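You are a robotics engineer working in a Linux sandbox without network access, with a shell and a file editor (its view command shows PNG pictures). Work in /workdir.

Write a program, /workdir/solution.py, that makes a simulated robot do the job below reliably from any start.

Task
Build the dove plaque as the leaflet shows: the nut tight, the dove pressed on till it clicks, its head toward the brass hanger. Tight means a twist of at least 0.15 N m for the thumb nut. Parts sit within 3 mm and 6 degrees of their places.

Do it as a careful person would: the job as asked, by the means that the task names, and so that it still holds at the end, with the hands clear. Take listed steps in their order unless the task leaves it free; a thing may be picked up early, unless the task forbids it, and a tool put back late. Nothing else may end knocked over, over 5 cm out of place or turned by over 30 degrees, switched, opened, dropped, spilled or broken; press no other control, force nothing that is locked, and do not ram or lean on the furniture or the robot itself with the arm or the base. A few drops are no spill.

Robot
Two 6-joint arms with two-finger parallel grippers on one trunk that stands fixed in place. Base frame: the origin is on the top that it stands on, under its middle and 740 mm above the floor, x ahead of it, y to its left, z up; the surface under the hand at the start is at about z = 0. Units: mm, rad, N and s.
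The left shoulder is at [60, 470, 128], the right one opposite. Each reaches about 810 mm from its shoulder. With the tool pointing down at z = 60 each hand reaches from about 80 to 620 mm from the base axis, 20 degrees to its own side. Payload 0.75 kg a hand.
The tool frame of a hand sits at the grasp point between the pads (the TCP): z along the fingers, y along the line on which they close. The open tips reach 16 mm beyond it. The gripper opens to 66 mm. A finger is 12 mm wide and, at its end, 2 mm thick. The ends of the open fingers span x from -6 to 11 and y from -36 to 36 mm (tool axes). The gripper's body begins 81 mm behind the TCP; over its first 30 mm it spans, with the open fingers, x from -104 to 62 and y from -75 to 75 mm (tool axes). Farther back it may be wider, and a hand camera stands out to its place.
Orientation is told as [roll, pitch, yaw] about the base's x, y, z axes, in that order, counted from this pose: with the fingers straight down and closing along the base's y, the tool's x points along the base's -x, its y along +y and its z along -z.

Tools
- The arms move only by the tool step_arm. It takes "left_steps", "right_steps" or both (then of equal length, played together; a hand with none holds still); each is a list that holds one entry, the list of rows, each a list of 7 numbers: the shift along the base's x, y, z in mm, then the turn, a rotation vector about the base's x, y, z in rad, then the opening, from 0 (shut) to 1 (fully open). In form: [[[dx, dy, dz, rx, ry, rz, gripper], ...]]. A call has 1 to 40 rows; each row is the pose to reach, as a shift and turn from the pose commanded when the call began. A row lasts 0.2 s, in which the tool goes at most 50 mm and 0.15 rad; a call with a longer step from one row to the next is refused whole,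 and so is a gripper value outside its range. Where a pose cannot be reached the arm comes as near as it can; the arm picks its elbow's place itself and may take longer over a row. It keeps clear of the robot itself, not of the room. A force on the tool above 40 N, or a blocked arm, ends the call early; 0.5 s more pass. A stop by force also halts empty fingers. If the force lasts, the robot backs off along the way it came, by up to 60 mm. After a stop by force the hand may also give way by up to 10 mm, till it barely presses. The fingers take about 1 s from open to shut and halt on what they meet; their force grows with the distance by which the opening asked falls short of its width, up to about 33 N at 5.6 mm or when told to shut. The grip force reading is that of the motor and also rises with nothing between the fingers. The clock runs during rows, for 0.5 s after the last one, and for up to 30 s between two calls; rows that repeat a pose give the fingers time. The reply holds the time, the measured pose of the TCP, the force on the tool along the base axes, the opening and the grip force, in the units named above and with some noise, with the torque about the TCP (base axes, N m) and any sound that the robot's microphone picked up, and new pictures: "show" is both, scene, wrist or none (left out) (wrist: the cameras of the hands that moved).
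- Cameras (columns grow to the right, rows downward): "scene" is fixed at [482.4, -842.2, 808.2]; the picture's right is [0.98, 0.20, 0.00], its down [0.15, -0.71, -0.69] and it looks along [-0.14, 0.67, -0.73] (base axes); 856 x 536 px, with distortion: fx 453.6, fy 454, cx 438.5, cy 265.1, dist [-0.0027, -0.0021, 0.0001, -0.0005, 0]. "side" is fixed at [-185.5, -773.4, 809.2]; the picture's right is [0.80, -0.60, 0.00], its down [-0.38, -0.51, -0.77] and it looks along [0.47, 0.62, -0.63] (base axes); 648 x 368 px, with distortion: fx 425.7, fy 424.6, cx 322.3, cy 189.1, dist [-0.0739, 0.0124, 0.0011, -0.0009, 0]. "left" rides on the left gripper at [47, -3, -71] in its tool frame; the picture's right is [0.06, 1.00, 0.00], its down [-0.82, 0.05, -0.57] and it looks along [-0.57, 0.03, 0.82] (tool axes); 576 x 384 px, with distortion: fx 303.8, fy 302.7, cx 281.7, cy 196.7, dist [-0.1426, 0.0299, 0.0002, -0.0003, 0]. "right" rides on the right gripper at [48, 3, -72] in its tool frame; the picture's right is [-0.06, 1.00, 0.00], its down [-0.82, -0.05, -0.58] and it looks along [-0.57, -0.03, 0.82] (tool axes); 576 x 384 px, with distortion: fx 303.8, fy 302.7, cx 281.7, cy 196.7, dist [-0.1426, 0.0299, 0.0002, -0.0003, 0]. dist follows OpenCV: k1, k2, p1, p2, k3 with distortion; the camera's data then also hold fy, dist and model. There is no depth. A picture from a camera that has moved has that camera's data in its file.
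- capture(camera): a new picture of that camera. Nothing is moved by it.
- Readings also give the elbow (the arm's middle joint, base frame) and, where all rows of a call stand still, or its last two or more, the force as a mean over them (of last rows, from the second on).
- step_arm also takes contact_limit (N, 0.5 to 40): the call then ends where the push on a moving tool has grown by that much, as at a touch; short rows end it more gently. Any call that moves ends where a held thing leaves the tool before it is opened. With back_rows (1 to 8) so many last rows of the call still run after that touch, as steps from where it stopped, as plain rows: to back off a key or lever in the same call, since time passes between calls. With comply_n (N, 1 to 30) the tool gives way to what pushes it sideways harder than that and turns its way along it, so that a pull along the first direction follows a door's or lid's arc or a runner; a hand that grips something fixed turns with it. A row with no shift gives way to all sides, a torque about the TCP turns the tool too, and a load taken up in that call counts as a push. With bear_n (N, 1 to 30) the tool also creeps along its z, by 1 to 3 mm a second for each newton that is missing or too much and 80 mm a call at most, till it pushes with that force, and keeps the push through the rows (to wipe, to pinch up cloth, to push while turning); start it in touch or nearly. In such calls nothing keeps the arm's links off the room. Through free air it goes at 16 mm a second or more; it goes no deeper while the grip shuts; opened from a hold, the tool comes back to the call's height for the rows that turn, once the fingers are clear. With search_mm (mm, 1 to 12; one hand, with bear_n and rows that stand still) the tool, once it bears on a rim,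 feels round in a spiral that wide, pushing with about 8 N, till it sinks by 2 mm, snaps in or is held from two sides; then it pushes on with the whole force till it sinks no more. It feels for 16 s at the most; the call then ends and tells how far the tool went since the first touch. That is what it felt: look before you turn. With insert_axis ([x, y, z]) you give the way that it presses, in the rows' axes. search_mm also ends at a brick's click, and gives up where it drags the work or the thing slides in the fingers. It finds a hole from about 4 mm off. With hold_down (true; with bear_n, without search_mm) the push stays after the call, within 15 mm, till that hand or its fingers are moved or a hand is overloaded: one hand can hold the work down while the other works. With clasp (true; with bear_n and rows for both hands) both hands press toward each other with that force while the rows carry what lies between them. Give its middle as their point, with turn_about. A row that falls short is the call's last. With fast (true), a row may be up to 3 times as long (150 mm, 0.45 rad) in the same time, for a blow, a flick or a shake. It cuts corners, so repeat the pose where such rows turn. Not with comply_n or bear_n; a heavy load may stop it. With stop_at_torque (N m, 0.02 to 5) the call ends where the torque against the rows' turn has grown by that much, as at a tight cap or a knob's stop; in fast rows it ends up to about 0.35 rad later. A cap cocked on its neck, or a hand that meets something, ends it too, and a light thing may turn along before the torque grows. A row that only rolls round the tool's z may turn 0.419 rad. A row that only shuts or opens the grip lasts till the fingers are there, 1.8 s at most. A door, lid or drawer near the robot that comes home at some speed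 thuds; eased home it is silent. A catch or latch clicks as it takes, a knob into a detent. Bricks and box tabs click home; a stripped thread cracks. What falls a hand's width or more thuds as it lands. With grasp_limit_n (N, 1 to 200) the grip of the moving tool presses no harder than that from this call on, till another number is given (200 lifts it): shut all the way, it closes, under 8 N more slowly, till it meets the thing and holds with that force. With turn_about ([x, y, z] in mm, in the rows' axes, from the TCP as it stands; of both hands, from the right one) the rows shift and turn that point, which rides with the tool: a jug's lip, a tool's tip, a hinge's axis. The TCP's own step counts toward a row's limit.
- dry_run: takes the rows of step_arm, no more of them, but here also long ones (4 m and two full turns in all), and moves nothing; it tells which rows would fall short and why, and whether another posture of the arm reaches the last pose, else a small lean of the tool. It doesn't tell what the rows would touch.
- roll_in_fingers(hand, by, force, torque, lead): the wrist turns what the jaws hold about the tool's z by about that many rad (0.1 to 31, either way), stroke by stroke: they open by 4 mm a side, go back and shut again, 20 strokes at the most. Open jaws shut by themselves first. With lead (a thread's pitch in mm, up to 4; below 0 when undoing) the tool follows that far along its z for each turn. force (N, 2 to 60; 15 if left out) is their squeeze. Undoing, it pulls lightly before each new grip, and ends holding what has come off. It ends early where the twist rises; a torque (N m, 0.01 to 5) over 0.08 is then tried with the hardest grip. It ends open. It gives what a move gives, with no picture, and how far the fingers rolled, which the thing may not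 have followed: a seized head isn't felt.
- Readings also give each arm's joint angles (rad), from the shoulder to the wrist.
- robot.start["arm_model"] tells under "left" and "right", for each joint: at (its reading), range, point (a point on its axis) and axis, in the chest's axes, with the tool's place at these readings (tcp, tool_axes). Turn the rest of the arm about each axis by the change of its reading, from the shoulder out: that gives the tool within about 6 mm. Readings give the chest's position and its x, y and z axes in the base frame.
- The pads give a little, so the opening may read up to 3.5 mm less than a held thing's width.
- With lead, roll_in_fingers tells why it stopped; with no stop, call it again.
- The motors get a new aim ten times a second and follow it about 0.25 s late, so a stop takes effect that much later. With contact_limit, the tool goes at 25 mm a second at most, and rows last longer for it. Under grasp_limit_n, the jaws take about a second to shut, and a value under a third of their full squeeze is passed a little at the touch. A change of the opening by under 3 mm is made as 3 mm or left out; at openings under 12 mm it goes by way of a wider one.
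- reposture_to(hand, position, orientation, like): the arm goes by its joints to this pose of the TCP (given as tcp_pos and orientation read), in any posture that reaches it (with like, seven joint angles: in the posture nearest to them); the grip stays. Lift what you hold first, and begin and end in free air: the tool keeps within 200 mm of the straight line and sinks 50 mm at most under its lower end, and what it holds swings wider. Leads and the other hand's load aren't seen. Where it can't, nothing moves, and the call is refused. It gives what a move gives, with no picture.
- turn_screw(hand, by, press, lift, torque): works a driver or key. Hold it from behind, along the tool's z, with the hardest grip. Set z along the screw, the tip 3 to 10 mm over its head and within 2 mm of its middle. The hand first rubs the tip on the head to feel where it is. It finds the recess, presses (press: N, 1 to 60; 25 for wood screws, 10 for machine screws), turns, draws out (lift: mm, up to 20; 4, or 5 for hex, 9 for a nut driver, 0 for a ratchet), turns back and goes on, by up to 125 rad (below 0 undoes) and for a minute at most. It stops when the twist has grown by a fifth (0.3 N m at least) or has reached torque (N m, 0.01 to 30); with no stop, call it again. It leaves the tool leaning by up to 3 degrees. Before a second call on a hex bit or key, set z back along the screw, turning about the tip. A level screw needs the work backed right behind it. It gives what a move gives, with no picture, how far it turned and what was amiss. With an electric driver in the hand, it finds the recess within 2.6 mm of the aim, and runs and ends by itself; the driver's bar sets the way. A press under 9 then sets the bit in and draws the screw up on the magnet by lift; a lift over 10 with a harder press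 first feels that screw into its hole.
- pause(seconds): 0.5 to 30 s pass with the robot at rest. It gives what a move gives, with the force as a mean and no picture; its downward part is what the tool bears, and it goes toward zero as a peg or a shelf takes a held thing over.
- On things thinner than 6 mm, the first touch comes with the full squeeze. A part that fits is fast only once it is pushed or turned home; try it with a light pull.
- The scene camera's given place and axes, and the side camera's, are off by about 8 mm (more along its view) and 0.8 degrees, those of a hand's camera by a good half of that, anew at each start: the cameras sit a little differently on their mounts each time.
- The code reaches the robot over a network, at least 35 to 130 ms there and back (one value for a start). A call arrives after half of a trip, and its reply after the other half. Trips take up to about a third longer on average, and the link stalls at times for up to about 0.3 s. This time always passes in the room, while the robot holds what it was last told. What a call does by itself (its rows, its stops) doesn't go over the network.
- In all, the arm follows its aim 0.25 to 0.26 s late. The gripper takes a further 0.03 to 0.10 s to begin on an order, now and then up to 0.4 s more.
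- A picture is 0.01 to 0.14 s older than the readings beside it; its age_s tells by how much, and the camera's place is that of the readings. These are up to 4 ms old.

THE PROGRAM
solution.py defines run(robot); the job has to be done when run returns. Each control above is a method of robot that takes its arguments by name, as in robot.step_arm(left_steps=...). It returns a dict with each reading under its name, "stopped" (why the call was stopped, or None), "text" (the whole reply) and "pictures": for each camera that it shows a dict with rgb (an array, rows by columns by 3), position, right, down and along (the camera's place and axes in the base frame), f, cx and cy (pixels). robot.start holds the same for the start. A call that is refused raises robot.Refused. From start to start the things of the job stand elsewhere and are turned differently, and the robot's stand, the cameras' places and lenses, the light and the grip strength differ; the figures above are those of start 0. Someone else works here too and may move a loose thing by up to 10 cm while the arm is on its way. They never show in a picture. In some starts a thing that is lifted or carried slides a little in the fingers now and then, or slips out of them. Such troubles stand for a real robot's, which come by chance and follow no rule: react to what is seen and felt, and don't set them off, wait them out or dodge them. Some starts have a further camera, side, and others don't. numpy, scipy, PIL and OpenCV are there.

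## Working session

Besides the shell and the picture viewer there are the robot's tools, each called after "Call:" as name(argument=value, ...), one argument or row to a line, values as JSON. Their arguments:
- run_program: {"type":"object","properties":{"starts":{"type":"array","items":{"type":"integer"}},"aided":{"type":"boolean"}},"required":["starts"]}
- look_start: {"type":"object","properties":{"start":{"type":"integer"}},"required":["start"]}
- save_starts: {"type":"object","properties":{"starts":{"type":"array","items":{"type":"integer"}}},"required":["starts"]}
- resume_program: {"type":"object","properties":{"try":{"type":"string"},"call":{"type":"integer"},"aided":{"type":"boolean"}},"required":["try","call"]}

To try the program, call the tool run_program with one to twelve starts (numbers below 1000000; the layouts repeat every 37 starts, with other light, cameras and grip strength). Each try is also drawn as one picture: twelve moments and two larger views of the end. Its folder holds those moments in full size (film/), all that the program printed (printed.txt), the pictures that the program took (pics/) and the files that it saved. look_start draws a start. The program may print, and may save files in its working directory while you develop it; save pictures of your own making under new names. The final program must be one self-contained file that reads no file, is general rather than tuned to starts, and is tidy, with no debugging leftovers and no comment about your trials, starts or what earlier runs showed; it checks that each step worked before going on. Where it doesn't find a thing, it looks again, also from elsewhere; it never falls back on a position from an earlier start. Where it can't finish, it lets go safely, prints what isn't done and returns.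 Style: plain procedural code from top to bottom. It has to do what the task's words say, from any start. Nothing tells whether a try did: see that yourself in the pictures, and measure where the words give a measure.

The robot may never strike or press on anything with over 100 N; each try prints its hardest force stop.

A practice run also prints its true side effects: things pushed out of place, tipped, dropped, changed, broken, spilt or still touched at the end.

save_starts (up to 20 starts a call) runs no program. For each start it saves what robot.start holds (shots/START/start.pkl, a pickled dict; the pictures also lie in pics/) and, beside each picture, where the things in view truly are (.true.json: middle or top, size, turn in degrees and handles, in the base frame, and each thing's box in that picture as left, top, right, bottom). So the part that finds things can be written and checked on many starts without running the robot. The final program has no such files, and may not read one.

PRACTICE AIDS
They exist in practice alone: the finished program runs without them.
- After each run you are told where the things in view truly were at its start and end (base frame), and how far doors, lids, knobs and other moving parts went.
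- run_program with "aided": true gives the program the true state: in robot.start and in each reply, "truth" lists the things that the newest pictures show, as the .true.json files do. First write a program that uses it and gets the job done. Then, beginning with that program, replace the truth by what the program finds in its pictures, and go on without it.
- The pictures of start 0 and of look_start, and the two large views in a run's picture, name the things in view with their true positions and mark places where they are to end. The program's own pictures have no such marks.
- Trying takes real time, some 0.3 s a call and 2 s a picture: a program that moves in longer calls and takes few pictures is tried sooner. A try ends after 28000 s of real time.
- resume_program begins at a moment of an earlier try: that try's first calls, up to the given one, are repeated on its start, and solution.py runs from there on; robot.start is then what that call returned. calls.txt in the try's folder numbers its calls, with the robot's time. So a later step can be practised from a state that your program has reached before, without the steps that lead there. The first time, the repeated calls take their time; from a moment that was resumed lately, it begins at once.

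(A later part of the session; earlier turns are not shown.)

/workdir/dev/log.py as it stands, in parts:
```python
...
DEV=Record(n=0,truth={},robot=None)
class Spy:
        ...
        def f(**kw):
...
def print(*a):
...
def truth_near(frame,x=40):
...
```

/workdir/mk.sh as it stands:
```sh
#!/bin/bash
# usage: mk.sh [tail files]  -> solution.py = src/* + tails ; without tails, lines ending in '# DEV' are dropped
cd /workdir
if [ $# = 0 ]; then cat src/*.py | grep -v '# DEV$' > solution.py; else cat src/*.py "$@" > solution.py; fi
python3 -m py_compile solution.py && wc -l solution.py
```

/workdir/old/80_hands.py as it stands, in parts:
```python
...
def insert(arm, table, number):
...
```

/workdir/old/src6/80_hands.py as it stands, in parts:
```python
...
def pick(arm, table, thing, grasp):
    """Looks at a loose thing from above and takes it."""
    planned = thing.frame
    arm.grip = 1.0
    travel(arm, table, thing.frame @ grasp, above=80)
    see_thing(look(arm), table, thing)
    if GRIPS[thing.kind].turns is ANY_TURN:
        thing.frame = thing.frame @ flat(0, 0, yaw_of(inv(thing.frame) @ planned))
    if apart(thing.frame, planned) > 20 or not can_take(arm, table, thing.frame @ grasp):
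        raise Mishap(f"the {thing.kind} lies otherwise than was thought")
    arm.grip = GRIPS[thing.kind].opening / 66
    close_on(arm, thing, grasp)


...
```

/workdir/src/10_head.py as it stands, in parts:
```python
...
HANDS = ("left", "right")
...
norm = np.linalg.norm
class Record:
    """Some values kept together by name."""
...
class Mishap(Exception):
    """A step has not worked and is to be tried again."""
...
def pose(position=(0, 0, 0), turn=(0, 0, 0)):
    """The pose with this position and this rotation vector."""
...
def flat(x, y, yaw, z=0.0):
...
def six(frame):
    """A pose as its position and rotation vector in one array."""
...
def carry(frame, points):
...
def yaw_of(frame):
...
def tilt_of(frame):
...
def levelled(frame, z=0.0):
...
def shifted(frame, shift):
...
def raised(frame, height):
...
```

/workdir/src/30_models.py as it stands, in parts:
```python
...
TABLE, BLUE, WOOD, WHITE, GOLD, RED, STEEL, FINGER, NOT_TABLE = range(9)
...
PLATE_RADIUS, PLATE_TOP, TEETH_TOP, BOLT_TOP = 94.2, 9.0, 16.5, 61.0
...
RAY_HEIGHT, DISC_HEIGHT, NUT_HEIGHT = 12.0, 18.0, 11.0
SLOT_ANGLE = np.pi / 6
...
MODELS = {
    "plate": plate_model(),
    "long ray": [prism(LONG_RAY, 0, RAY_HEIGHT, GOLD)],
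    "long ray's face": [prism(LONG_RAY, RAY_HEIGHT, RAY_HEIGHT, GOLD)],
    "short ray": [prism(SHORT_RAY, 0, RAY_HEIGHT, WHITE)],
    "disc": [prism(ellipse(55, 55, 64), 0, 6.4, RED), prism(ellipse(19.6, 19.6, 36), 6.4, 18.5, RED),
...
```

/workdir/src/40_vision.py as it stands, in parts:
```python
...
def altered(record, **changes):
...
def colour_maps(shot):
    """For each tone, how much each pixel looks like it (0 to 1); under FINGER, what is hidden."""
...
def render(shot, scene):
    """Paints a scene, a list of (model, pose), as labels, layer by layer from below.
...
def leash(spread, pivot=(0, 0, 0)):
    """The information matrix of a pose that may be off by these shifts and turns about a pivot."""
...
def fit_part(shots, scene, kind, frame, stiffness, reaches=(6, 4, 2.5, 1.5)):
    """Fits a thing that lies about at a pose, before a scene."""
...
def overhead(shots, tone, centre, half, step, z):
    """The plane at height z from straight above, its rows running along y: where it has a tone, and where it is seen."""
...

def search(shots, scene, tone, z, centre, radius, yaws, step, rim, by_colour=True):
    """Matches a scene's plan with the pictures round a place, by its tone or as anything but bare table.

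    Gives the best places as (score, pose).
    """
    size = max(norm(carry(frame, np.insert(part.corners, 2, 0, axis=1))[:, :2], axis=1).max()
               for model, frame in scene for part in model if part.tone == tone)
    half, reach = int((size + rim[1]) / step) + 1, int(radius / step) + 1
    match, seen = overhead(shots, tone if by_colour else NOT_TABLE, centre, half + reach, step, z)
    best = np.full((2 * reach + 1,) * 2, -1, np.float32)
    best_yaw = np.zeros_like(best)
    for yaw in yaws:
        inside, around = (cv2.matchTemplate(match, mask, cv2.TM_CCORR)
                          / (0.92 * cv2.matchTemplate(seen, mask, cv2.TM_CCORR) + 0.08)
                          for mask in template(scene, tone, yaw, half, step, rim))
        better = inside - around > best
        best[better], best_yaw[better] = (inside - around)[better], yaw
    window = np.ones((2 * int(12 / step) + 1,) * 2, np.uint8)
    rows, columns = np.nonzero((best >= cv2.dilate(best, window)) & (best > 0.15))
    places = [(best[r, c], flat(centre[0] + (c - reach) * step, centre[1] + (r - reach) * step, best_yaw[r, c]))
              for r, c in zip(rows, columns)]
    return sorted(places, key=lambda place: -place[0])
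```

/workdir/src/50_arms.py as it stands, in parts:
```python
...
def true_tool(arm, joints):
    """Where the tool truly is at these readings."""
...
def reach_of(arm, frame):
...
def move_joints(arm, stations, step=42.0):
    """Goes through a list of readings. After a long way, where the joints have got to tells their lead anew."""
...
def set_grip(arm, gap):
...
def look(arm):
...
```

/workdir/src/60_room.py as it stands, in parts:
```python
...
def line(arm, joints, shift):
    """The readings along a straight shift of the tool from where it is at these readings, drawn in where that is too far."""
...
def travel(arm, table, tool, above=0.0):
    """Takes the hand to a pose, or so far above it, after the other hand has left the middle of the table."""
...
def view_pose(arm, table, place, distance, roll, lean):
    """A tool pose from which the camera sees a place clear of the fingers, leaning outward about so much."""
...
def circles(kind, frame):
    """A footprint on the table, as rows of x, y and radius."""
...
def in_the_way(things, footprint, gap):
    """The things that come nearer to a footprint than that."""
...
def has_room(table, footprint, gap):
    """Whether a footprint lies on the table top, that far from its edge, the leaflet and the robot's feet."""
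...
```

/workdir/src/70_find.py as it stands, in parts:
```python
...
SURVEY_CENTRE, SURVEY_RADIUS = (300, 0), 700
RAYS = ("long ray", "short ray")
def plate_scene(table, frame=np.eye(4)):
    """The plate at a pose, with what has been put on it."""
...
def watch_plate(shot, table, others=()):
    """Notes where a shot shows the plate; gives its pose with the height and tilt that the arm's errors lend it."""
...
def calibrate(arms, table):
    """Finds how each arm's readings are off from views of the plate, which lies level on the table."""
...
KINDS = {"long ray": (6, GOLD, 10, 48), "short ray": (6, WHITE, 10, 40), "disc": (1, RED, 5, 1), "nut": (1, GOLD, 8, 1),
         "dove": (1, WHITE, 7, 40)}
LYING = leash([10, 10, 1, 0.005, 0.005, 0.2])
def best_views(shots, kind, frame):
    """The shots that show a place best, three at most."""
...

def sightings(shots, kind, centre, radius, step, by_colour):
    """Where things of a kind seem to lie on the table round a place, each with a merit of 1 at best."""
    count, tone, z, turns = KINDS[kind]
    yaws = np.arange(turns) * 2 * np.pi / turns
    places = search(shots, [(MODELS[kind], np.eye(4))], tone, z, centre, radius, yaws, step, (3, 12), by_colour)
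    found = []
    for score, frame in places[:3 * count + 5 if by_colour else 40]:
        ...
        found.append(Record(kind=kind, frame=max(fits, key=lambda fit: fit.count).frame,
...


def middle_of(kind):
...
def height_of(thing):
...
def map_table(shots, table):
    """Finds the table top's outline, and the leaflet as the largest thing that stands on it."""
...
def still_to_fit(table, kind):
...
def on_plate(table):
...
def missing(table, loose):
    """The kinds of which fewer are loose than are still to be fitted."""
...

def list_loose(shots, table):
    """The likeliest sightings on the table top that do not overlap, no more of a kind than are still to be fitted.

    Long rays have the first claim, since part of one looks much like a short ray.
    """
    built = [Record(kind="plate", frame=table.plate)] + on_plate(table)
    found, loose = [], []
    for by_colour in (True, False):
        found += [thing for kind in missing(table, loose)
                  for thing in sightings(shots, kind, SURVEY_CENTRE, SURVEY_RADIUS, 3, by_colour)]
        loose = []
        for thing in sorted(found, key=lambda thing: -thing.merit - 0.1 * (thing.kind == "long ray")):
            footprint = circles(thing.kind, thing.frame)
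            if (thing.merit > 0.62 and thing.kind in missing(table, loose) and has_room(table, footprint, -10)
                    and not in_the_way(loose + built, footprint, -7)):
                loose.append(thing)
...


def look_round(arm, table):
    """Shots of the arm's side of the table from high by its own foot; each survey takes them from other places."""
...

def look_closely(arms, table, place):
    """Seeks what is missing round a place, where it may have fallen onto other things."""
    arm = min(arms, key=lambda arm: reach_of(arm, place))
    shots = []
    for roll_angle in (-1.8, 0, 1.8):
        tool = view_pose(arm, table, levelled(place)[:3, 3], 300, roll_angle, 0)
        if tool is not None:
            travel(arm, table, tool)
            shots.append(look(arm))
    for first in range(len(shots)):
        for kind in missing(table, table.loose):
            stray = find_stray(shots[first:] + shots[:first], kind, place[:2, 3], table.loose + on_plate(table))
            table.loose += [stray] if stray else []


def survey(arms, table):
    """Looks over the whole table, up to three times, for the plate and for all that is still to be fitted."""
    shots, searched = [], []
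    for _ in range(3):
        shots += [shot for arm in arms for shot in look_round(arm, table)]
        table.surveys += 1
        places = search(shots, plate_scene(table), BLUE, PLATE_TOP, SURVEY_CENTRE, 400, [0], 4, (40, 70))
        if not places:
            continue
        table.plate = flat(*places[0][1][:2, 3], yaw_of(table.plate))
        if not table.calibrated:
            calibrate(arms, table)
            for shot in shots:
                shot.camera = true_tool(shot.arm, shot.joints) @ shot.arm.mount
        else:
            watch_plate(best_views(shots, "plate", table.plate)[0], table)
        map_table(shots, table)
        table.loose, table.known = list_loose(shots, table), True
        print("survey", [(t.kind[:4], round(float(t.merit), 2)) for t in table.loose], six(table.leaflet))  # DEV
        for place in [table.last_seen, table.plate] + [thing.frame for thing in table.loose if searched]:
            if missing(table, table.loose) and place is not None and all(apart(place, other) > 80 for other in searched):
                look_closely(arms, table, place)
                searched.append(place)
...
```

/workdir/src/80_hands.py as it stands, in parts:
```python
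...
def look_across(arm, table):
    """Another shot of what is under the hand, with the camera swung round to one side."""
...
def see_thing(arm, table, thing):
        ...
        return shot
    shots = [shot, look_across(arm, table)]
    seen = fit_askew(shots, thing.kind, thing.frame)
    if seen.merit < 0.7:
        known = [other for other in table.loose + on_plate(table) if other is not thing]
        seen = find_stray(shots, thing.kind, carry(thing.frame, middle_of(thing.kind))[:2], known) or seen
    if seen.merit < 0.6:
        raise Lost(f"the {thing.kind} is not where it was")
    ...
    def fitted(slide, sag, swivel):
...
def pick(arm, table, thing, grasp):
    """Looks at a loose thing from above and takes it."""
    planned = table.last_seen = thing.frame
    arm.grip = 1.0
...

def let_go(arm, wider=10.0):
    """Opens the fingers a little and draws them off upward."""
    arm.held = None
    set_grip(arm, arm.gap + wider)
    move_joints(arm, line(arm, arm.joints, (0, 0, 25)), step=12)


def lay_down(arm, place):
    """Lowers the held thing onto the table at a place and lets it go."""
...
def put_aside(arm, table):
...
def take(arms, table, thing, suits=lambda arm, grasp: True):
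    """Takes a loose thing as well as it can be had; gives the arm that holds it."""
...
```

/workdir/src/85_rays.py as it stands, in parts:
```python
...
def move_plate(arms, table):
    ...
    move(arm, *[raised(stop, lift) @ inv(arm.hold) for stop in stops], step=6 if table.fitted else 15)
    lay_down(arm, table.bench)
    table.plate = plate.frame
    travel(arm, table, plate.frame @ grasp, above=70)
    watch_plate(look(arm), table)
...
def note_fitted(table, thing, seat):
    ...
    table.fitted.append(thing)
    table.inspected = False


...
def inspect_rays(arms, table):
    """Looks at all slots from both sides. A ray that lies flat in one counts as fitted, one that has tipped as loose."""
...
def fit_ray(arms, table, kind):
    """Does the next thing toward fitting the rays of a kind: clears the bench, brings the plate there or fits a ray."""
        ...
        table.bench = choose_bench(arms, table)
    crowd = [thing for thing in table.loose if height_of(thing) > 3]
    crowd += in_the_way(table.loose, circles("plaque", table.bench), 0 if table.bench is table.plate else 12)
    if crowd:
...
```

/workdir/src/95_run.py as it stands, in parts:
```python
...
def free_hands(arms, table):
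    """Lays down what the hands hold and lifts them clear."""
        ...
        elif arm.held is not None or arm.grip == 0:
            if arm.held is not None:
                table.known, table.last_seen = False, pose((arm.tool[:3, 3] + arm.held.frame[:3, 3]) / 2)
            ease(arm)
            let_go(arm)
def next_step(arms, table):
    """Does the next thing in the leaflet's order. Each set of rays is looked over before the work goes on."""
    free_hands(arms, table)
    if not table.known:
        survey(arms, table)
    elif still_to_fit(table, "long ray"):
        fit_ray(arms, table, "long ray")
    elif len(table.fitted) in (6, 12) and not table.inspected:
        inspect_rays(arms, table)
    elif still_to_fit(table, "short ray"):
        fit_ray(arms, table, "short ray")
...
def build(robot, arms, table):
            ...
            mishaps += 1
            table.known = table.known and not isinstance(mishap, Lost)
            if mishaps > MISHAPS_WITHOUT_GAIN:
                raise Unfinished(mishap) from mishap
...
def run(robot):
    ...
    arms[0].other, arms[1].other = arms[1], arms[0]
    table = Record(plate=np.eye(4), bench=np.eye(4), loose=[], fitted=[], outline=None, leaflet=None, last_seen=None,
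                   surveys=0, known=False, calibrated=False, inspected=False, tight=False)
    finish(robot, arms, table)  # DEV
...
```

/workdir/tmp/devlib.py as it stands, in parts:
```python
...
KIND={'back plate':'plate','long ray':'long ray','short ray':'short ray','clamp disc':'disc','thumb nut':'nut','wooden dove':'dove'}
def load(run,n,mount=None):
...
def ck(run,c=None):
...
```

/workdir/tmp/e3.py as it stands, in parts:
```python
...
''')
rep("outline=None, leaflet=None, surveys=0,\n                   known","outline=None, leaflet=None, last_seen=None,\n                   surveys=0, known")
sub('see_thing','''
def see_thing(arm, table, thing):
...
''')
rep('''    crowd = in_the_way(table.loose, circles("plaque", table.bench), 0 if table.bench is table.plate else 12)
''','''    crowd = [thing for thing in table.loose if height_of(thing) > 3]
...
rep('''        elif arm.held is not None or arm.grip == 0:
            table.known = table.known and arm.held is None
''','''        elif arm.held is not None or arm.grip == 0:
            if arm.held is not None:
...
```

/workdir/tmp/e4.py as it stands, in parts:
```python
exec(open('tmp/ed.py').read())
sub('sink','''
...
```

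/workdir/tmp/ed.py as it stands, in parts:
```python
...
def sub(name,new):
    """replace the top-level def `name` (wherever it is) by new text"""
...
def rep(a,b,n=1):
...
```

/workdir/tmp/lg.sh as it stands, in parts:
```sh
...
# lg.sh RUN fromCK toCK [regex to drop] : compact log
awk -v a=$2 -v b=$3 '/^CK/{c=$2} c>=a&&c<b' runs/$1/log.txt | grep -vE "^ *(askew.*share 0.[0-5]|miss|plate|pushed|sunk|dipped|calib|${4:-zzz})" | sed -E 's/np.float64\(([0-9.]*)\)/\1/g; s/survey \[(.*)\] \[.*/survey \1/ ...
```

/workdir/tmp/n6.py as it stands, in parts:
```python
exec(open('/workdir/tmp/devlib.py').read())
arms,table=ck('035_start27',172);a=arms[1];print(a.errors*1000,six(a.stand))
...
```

```bash
cd /workdir && grep -h 'ON BOLT disc' runs/0{26,27,38}*/log.txt | awk '{gsub(/[][]/," ");print $6,$9}' | sort -k2 -n | awk '{a[NR]=$0} END{print a[1],"|",a[int(NR/2)],"|",a[NR-1],"|",a[NR],NR}'; cat > tmp/e.py <<'E'
exec(open('tmp/ed.py').read())
rep('''def search(shots, scene, tone, z, centre, radius, yaws, step, rim, by_colour=True):
    """Matches a scene's plan with the pictures round a place, by its tone or as anything but bare table.

    Gives the best places as (score, pose).
    """''','''def search(shots, scene, tone, z, centre, radius, yaws, step, rim):
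    """Matches a scene's plan with the pictures round a place by one tone; gives the best places as (score, pose)."""''')
rep('tone if by_colour else NOT_TABLE','tone')
sub('sightings','''
def likely_places(shots, kind, centre, radius, step, height=0):
    """Where the shots have the tone and about the shape of a thing that lies at that height, as (score, pose)."""
    _, tone, z, turns = KINDS[kind]
    yaws = np.arange(turns) * 2 * np.pi / turns
    places = search(shots, [(MODELS[kind], np.eye(4))], tone, z + height, centre, radius, yaws, step, (3, 12))
    return [(score, raised(frame, height)) for score, frame in places]


def sightings(shots, kind):
    """Where things of a kind seem to lie flat on the table, each with a merit of 1 at best."""
    for score, frame in likely_places(shots, kind, SURVEY_CENTRE, SURVEY_RADIUS, 3)[:3 * KINDS[kind][0] + 5]:
        fits = [fit_part([shot], [], kind, frame, LYING) for shot in best_views(shots, kind, frame)]
        yield Record(kind=kind, frame=max(fits, key=lambda fit: fit.count).frame,
                     merit=(score + np.mean([fit.share for fit in fits])) / 2)
''')
sub('fit_askew','''
def unexplained(shots, table, kind, sought=None):
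    """The shots with the tone of a kind only where something shows that no known thing but the sought one accounts for."""
    tone = KINDS[kind][1]
    scene = plate_scene(table, table.plate) + [(MODELS[thing.kind], thing.frame) for thing in table.loose if thing is not sought]
    scene += [(MODELS["hanger"][:1], table.plate @ flat(0, 0, k * SLOT_ANGLE)) for k in range(0, 12, 2) if kind == "nut"]
    result = []
    for shot in shots:
        maps, (labels, tones, _) = colour_maps(shot), render(shot, scene)
        unlike, free = (1 - cv2.dilate(mask.astype(np.float32), np.ones((5, 5)))
                        for mask in (np.isin(tones[labels], (tone, GOLD, WOOD)), labels > 0))
        anything = maps[NOT_TABLE] - maps[FINGER] - maps[BLUE] - maps[RED]
        result.append(altered(shot, maps={**maps, tone: np.maximum(maps[tone] * unlike, anything * free)}))
    return result


def fit_askew(shots, kind, frame):
    """Fits a thing that the first shot shows about at a pose, but that may lie on others or, if a ray, on its edge."""
    middle = middle_of(kind) + (0, 0, KINDS[kind][2])
    sight = shots[0].camera[:3, 3] - carry(frame, middle)
    guesses = [shifted(frame, sight / sight[2] * (z - carry(frame, middle_of(kind))[2])) for z in (0, 10, 20)]
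    if kind in RAYS:
        guesses += [levelled(guesses[1]) @ pose((0, 6 * side, 6.4), (0, -0.07, 0)) @ pose(turn=(side * np.pi / 2, 0, 0))
                    for side in (1, -1)]
    fit = max((fit_part(shots, [], kind, guess, leash([4, 4, 4, 0.05, 0.1, 0.1], middle), (12, 8, 5, 3, 1.5))
               for guess in guesses), key=lambda fit: fit.share * min(fit.count, 60))
    toned = np.concatenate([shot.maps[KINDS[kind][1]][render(shot, [(MODELS[kind], fit.frame)])[0] > 1] for shot in shots])
    print("  askew", kind, shots[0].n, "share %.2f n %d tilt %.2f toned %.2f" % (fit.share, fit.count, tilt_of(fit.frame), toned.sum() / (len(toned) + 1)), carry(fit.frame, middle_of(kind) + (0, 0, 6)), truth_near(fit.frame))  # DEV
    if tilt_of(fit.frame) > 1.2:
        fit.frame = levelled(fit.frame @ pose((0, 0, RAY_HEIGHT / 2)))
    return Record(kind=kind, frame=fit.frame, merit=fit.share * (fit.count > 30 and toned.mean() > 0.35))
''')
sub('find_stray','''
def stray_places(shots, table, kind, centre, radius, step):
    """The four places on the table at most where the shots show something unexplained that may be of this kind."""
    return [frame for score, frame in likely_places(shots, kind, centre, radius, step, 6)
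            if score > 0.25 and has_room(table, circles(kind, frame), -10)][:4]


def find_stray(shots, table, kind, place):
    """Seeks a thing in any posture round a place, in what close shots from several sides leave unexplained."""
    for first in range(len(shots)):
        ordered = shots[first:] + shots[:first]
        found = [fit_askew(ordered, kind, frame) for frame in stray_places(ordered[:1], table, kind, place[:2, 3], 140, 2)]
        found = [thing for thing in found if thing.merit > 0.6 and height_of(thing) > -5]
        if found:
            return max(found, key=lambda thing: thing.merit)
    return None
''')
sub('list_loose','''
def list_loose(shots, table):
    """The clear sightings on the table top that do not overlap, no more of a kind than are still to be fitted.

    Long rays have the first claim, since part of one looks much like a short ray.
    """
    built, loose = [Record(kind="plate", frame=table.plate)] + on_plate(table), []
    found = [thing for kind in missing(table, []) for thing in sightings(shots, kind) if thing.merit > 0.8]
    for thing in sorted(found, key=lambda thing: -thing.merit - 0.1 * (thing.kind == "long ray")):
        footprint = circles(thing.kind, thing.frame)
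        if (thing.kind in missing(table, loose) and has_room(table, footprint, -10)
                and not in_the_way(loose + built, footprint, -7)):
            loose.append(thing)
    return loose
''')
sub('look_closely','''
def look_closely(arms, table, place):
    """Shots of a place from three sides."""
    arm = min(arms, key=lambda arm: reach_of(arm, place))
    for roll_angle in (-1.8, 0, 1.8):
        tool = view_pose(arm, table, levelled(place)[:3, 3], 300, roll_angle, 0)
        if tool is not None:
            travel(arm, table, tool)
            yield look(arm)


def seek_strays(arms, table, shots, kind):
    """Goes to look at what the shots leave unexplained, for as long as something of a kind is missing."""
    for frame in stray_places(unexplained(shots, table, kind), table, kind, SURVEY_CENTRE, SURVEY_RADIUS, 3):
        if kind in missing(table, table.loose):
            close = list(look_closely(arms, table, frame @ pose(middle_of(kind))))
            while strays := list(filter(None, (find_stray(unexplained(close, table, other), table, other, frame)
                                               for other in missing(table, table.loose)))):
                table.loose.append(max(strays, key=lambda thing: thing.merit))
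''')
sub('survey','''
def survey(arms, table):
    """Looks over the whole table for the plate and for all that is still to be fitted."""
    shots = [shot for arm in arms for shot in look_round(arm, table)]
    table.surveys += 1
    places = search(shots, plate_scene(table), BLUE, PLATE_TOP, SURVEY_CENTRE, 400, [yaw_of(table.plate)], 4, (40, 70))
    if not places:
        raise Mishap("the back plate was not found")
    table.plate = places[0][1]
    if table.calibrated:
        watch_plate(best_views(shots, "plate", table.plate)[0], table)
    else:
        calibrate(arms, table)
        for shot in shots:
            shot.camera = true_tool(shot.arm, shot.joints) @ shot.arm.mount
    map_table(shots, table)
    table.loose = list_loose(shots, table)
    print("survey", [(t.kind[:4], round(float(t.merit), 2)) for t in table.loose], six(table.leaflet), missing(table, table.loose))  # DEV
    for kind in missing(table, table.loose):
        seek_strays(arms, table, shots, kind)
    table.known = True
''')
rep('''    shots = [shot, look_across(arm, table)]
    seen = fit_askew(shots, thing.kind, thing.frame)
    if seen.merit < 0.7:
        known = [other for other in table.loose + on_plate(table) if other is not thing]
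        seen = find_stray(shots, thing.kind, carry(thing.frame, middle_of(thing.kind))[:2], known) or seen
''','''    shots = unexplained([shot, look_across(arm, table)], table, thing.kind, thing)
    seen = fit_askew(shots, thing.kind, thing.frame)
    if seen.merit < 0.7:
        seen = find_stray(shots, table, thing.kind, thing.frame) or seen
''')
rep('planned = table.last_seen = thing.frame','planned = thing.frame')
rep('''            if arm.held is not None:
                table.known, table.last_seen = False, pose((arm.tool[:3, 3] + arm.held.frame[:3, 3]) / 2)
''','''            table.known = table.known and arm.held is None
''')
rep(''' leaflet=None, last_seen=None,
                   surveys=0, known=False, calibrated=False, inspected=False, tight=False)''',''' leaflet=None, surveys=0,
                   known=False, calibrated=False, inspected=True, tight=False)''')
sub('let_go','''
def let_go(arm, wider=10.0):
    """Opens the fingers a little and draws them off."""
    arm.held = None
    set_grip(arm, arm.gap + wider)
    move_joints(arm, line(arm, arm.joints, -28 * arm.tool[:3, 2]), step=12)
''')
rep('''    table.inspected = False
''','''    table.inspected = len(table.fitted) not in (6, 12)
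''')
rep('''    lay_down(arm, table.bench)
    table.plate = plate.frame
''','''    lay_down(arm, table.bench)
    table.plate, table.inspected = plate.frame, False
''')
rep('''    crowd = [thing for thing in table.loose if height_of(thing) > 3]
    crowd += in_the_way(''','''    crowd = in_the_way(''')
rep('''    """Does the next thing in the leaflet's order. Each set of rays is looked over before the work goes on."""
    free_hands(arms, table)
    if not table.known:
        survey(arms, table)
    elif still_to_fit(table, "long ray"):
        fit_ray(arms, table, "long ray")
    elif len(table.fitted) in (6, 12) and not table.inspected:
        inspect_rays(arms, table)
''','''    """Does the next thing in the leaflet's order, after picking off what lies on other things.

    The rays are looked over when a set is complete and whenever they may have been disturbed.
    """
    free_hands(arms, table)
    if not table.known:
        survey(arms, table)
    elif any(height_of(thing) > 3 for thing in table.loose):
        put_aside(take(arms, table, max(table.loose, key=height_of)), table)
    elif not table.inspected and 0 < len(table.fitted) <= 12:
        inspect_rays(arms, table)
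    elif still_to_fit(table, "long ray"):
        fit_ray(arms, table, "long ray")
''')
rep('''            table.known = table.known and not isinstance(mishap, Lost)
''','''            table.known, table.inspected = table.known and not isinstance(mishap, Lost), False
''')
E
python3 tmp/e.py; ./mk.sh dev/log.py; cat > tmp/sv.py <<'E'
exec(open('/workdir/tmp/devlib.py').read())
# sv.py GLOB [max]: replays the survey mosaics: what list_loose misses and the stray places
import re
for run in sorted(glob.glob('runs/'+sys.argv[1])):
    L=open(run+'/log.txt').read().split('CK ')[1:];k=0
    for a,b in zip(L,L[1:]):
        if '\nsurvey' not in a: continue
        k+=1
        if k>int(sys.argv[2]): break
        c0,c1=int(a.split()[0]),int(b.split()[0])
        class U(pickle.Unpickler):
            def persistent_load(s,p): return Record(calls=0) if p=='robot' else Record
        n0=U(open(f'{run}/ck{c0:04d}.pkl','rb')).load()[2];arms,t=ck(run[5:],c1)
        shots=[]
        for n in range(n0,n0+14):
            s=load(run,n);A=arms[HANDS.index(s.hand)];s.camera=true_tool(A,s.joints)@A.mount
            if abs(s.joints[5]-2.85)>.3 and abs(s.joints[5]+2.85)>.3: break
            shots.append(s)
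        T={}
        for s in shots:
            for x in s.truth or []: T[(x['name'],*x['centre'])]=x
        def near(kind,F):
            p=carry(F,middle_of(kind));x=min(T.values(),key=lambda x:norm(np.array(x['centre'][:2])-p[:2])+5*(KIND.get(x['name'])!=kind));d=norm(np.array(x['centre'][:2])-p[:2])
            return KIND.get(x['name'])==kind and d<20,f"{x['name'][:5]}~{d:.0f}"
        map_table(shots,t);t.loose=list_loose(shots,t);o=[f'FALSE {x.kind} {x.merit:.2f} {near(x.kind,x.frame)[1]}' for x in t.loose if not near(x.kind,x.frame)[0]]
        for kind in missing(t,t.loose):
            u=unexplained(shots,t,kind);P=[(s,F) for s,F in likely_places(u,kind,SURVEY_CENTRE,SURVEY_RADIUS,3,6) if s>.25 and has_room(t,circles(kind,F),-10)][:5]
            o.append(f"{still_to_fit(t,kind)-sum(x.kind==kind for x in t.loose)}x{kind[:5]}: "+' '.join(('+' if near(kind,F)[0] else '-')+'%.2f'%s for s,F in P))
        print(run[5:],c0,' | '.join(o),flush=True)
E
(python3 tmp/sv.py '038*1[35]' 7 > tmp/o1 & python3 tmp/sv.py '038*1[46]' 7 > tmp/o2; wait; cat tmp/o1 tmp/o2)
```

```text
0.83 21.1 | 0.94 21.57 | 0.86 22.1 | 0.83 22.15 86
2130 solution.py
038_start13 0 
038_start13 82 1xshort: +0.77 +0.66 -0.50 -0.49 -0.49
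038_start13 126 2xshort: +0.61 +0.58 +0.57 +0.51 -0.47
038_start13 170 3xshort: +0.60 +0.55 +0.54 +0.49 -0.46
038_start13 282 1xlong : +0.74 +0.69 -0.65 -0.64 -0.61
038_start13 356 1xlong : +0.81 +0.73 -0.67 -0.67 -0.64 | 1xshort: +0.79 -0.78 -0.76 -0.74 -0.72
038_start15 0 
038_start15 69 1xnut: -0.73 -0.70 -0.69 -0.68 -0.68
038_start15 264 1xshort: +0.84 +0.73 -0.36 -0.36 -0.35 | 1xnut: -0.74 -0.71 -0.70 -0.69 -0.68
038_start15 337 1xnut: -0.71 -0.71 -0.68 -0.68 -0.67
038_start15 383 1xlong : +0.65 -0.65 -0.65 -0.63 -0.62 | 1xshort: +0.84 -0.77 +0.73 -0.70 -0.69 | 1xnut: -0.74 -0.69 -0.68 -0.68 -0.66
038_start15 432 1xlong : -0.65 -0.65 +0.64 -0.63 -0.62 | 1xshort: +0.84 -0.79 +0.73 -0.71 -0.68 | 1xnut: -0.74 -0.70 -0.69 -0.69 -0.67
038_start15 490 1xshort: +0.86 +0.74 -0.68 -0.64 -0.61 | 1xnut: -0.72 -0.68 -0.68 -0.68 -0.66
038_start14 0 
038_start14 95 1xshort: -0.76 -0.76 +0.61 -0.59 -0.46
038_start14 145 
038_start14 214 3xlong : +0.88 +0.68 -0.67 -0.65 +0.63
038_start14 255 4xlong : +0.72 +0.72 +0.64 +0.64 +0.63
038_start14 349 3xlong : +0.69 -0.64 +0.62 -0.61 +0.60 | 1xshort: +0.66 -0.61 -0.60 -0.59 +0.57
038_start16 0 
038_start16 86 1xlong : +0.88 +0.69 -0.67 -0.63 -0.61
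038_start16 203 3xlong : +0.93 +0.71 -0.69 +0.66 -0.64
038_start16 328 
038_start16 368 1xdove: +0.62
038_start16 414 2xlong : +0.76 +0.69 -0.68 -0.62 -0.61 | 1xdove: +0.66 -0.62
038_start16 519 2xlong : +0.74 +0.68 -0.66 -0.62 -0.61 | 1xdove: +0.62 -0.60
```

```bash
cd /workdir && cat > tmp/u1.py <<'E'
exec(open('/workdir/tmp/devlib.py').read())
ims=[]
for arg in sys.argv[1:]:
    r,c0,kind=arg.split(':');run='runs/'+r;c0=int(c0);c1=min(c for c in [int(f[-8:-4]) for f in glob.glob(run+'/ck*.pkl')] if c>c0)
    class U(pickle.Unpickler):
        def persistent_load(s,p): return Record(calls=0) if p=='robot' else Record
    n0=U(open(f'{run}/ck{c0:04d}.pkl','rb')).load()[2];arms,t=ck(r,c1);shots=[load(run,n) for n in range(n0,n0+14)];shots=[s for s in shots if abs(abs(s.joints[5])-2.85)<.3]
    map_table(shots,t);t.loose=list_loose(shots,t);u=unexplained(shots,t,kind)
    im=cv2.cvtColor((255*overhead(u,KINDS[kind][1],SURVEY_CENTRE,233,3,16)[0]).clip(0,255).astype(np.uint8),cv2.COLOR_GRAY2BGR);to=lambda p:np.round((np.asarray(p)[...,:2]-(300,0))/3+233).astype(np.int32)
    cv2.polylines(im,[to(t.outline)],True,(0,255,0))
    for F in stray_places(u,t,kind,SURVEY_CENTRE,SURVEY_RADIUS,3): cv2.polylines(im,[to(carry(F,np.insert(MODELS[kind][0].corners,2,0,axis=1)))],True,(0,0,255))
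    ims.append(cv2.flip(im.transpose(1,0,2)[60:400],-1))
cv2.imwrite('tmp/a.png',np.hstack(ims))
E
python3 tmp/u1.py '038_start15:432:long ray' '038_start14:95:short ray'
```

```text
(no output)
```

View /workdir/tmp/a.png

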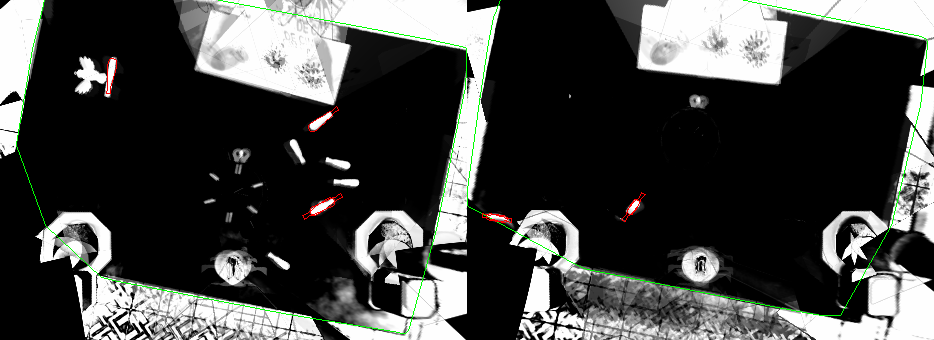

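```bash
cd /workdir && ls && wc -l src/*
```

```text
__pycache__
dev
mk.sh
old
pics
rs.sh
runs
shots
solution.py
src
start0
tmp
   93 src/10_head.py
   51 src/20_kin.py
   98 src/30_models.py
  318 src/40_vision.py
  179 src/50_arms.py
  157 src/60_room.py
  318 src/70_find.py
  264 src/80_hands.py
  258 src/85_rays.py
  220 src/90_centre.py
   97 src/95_run.py
 2053 total
```

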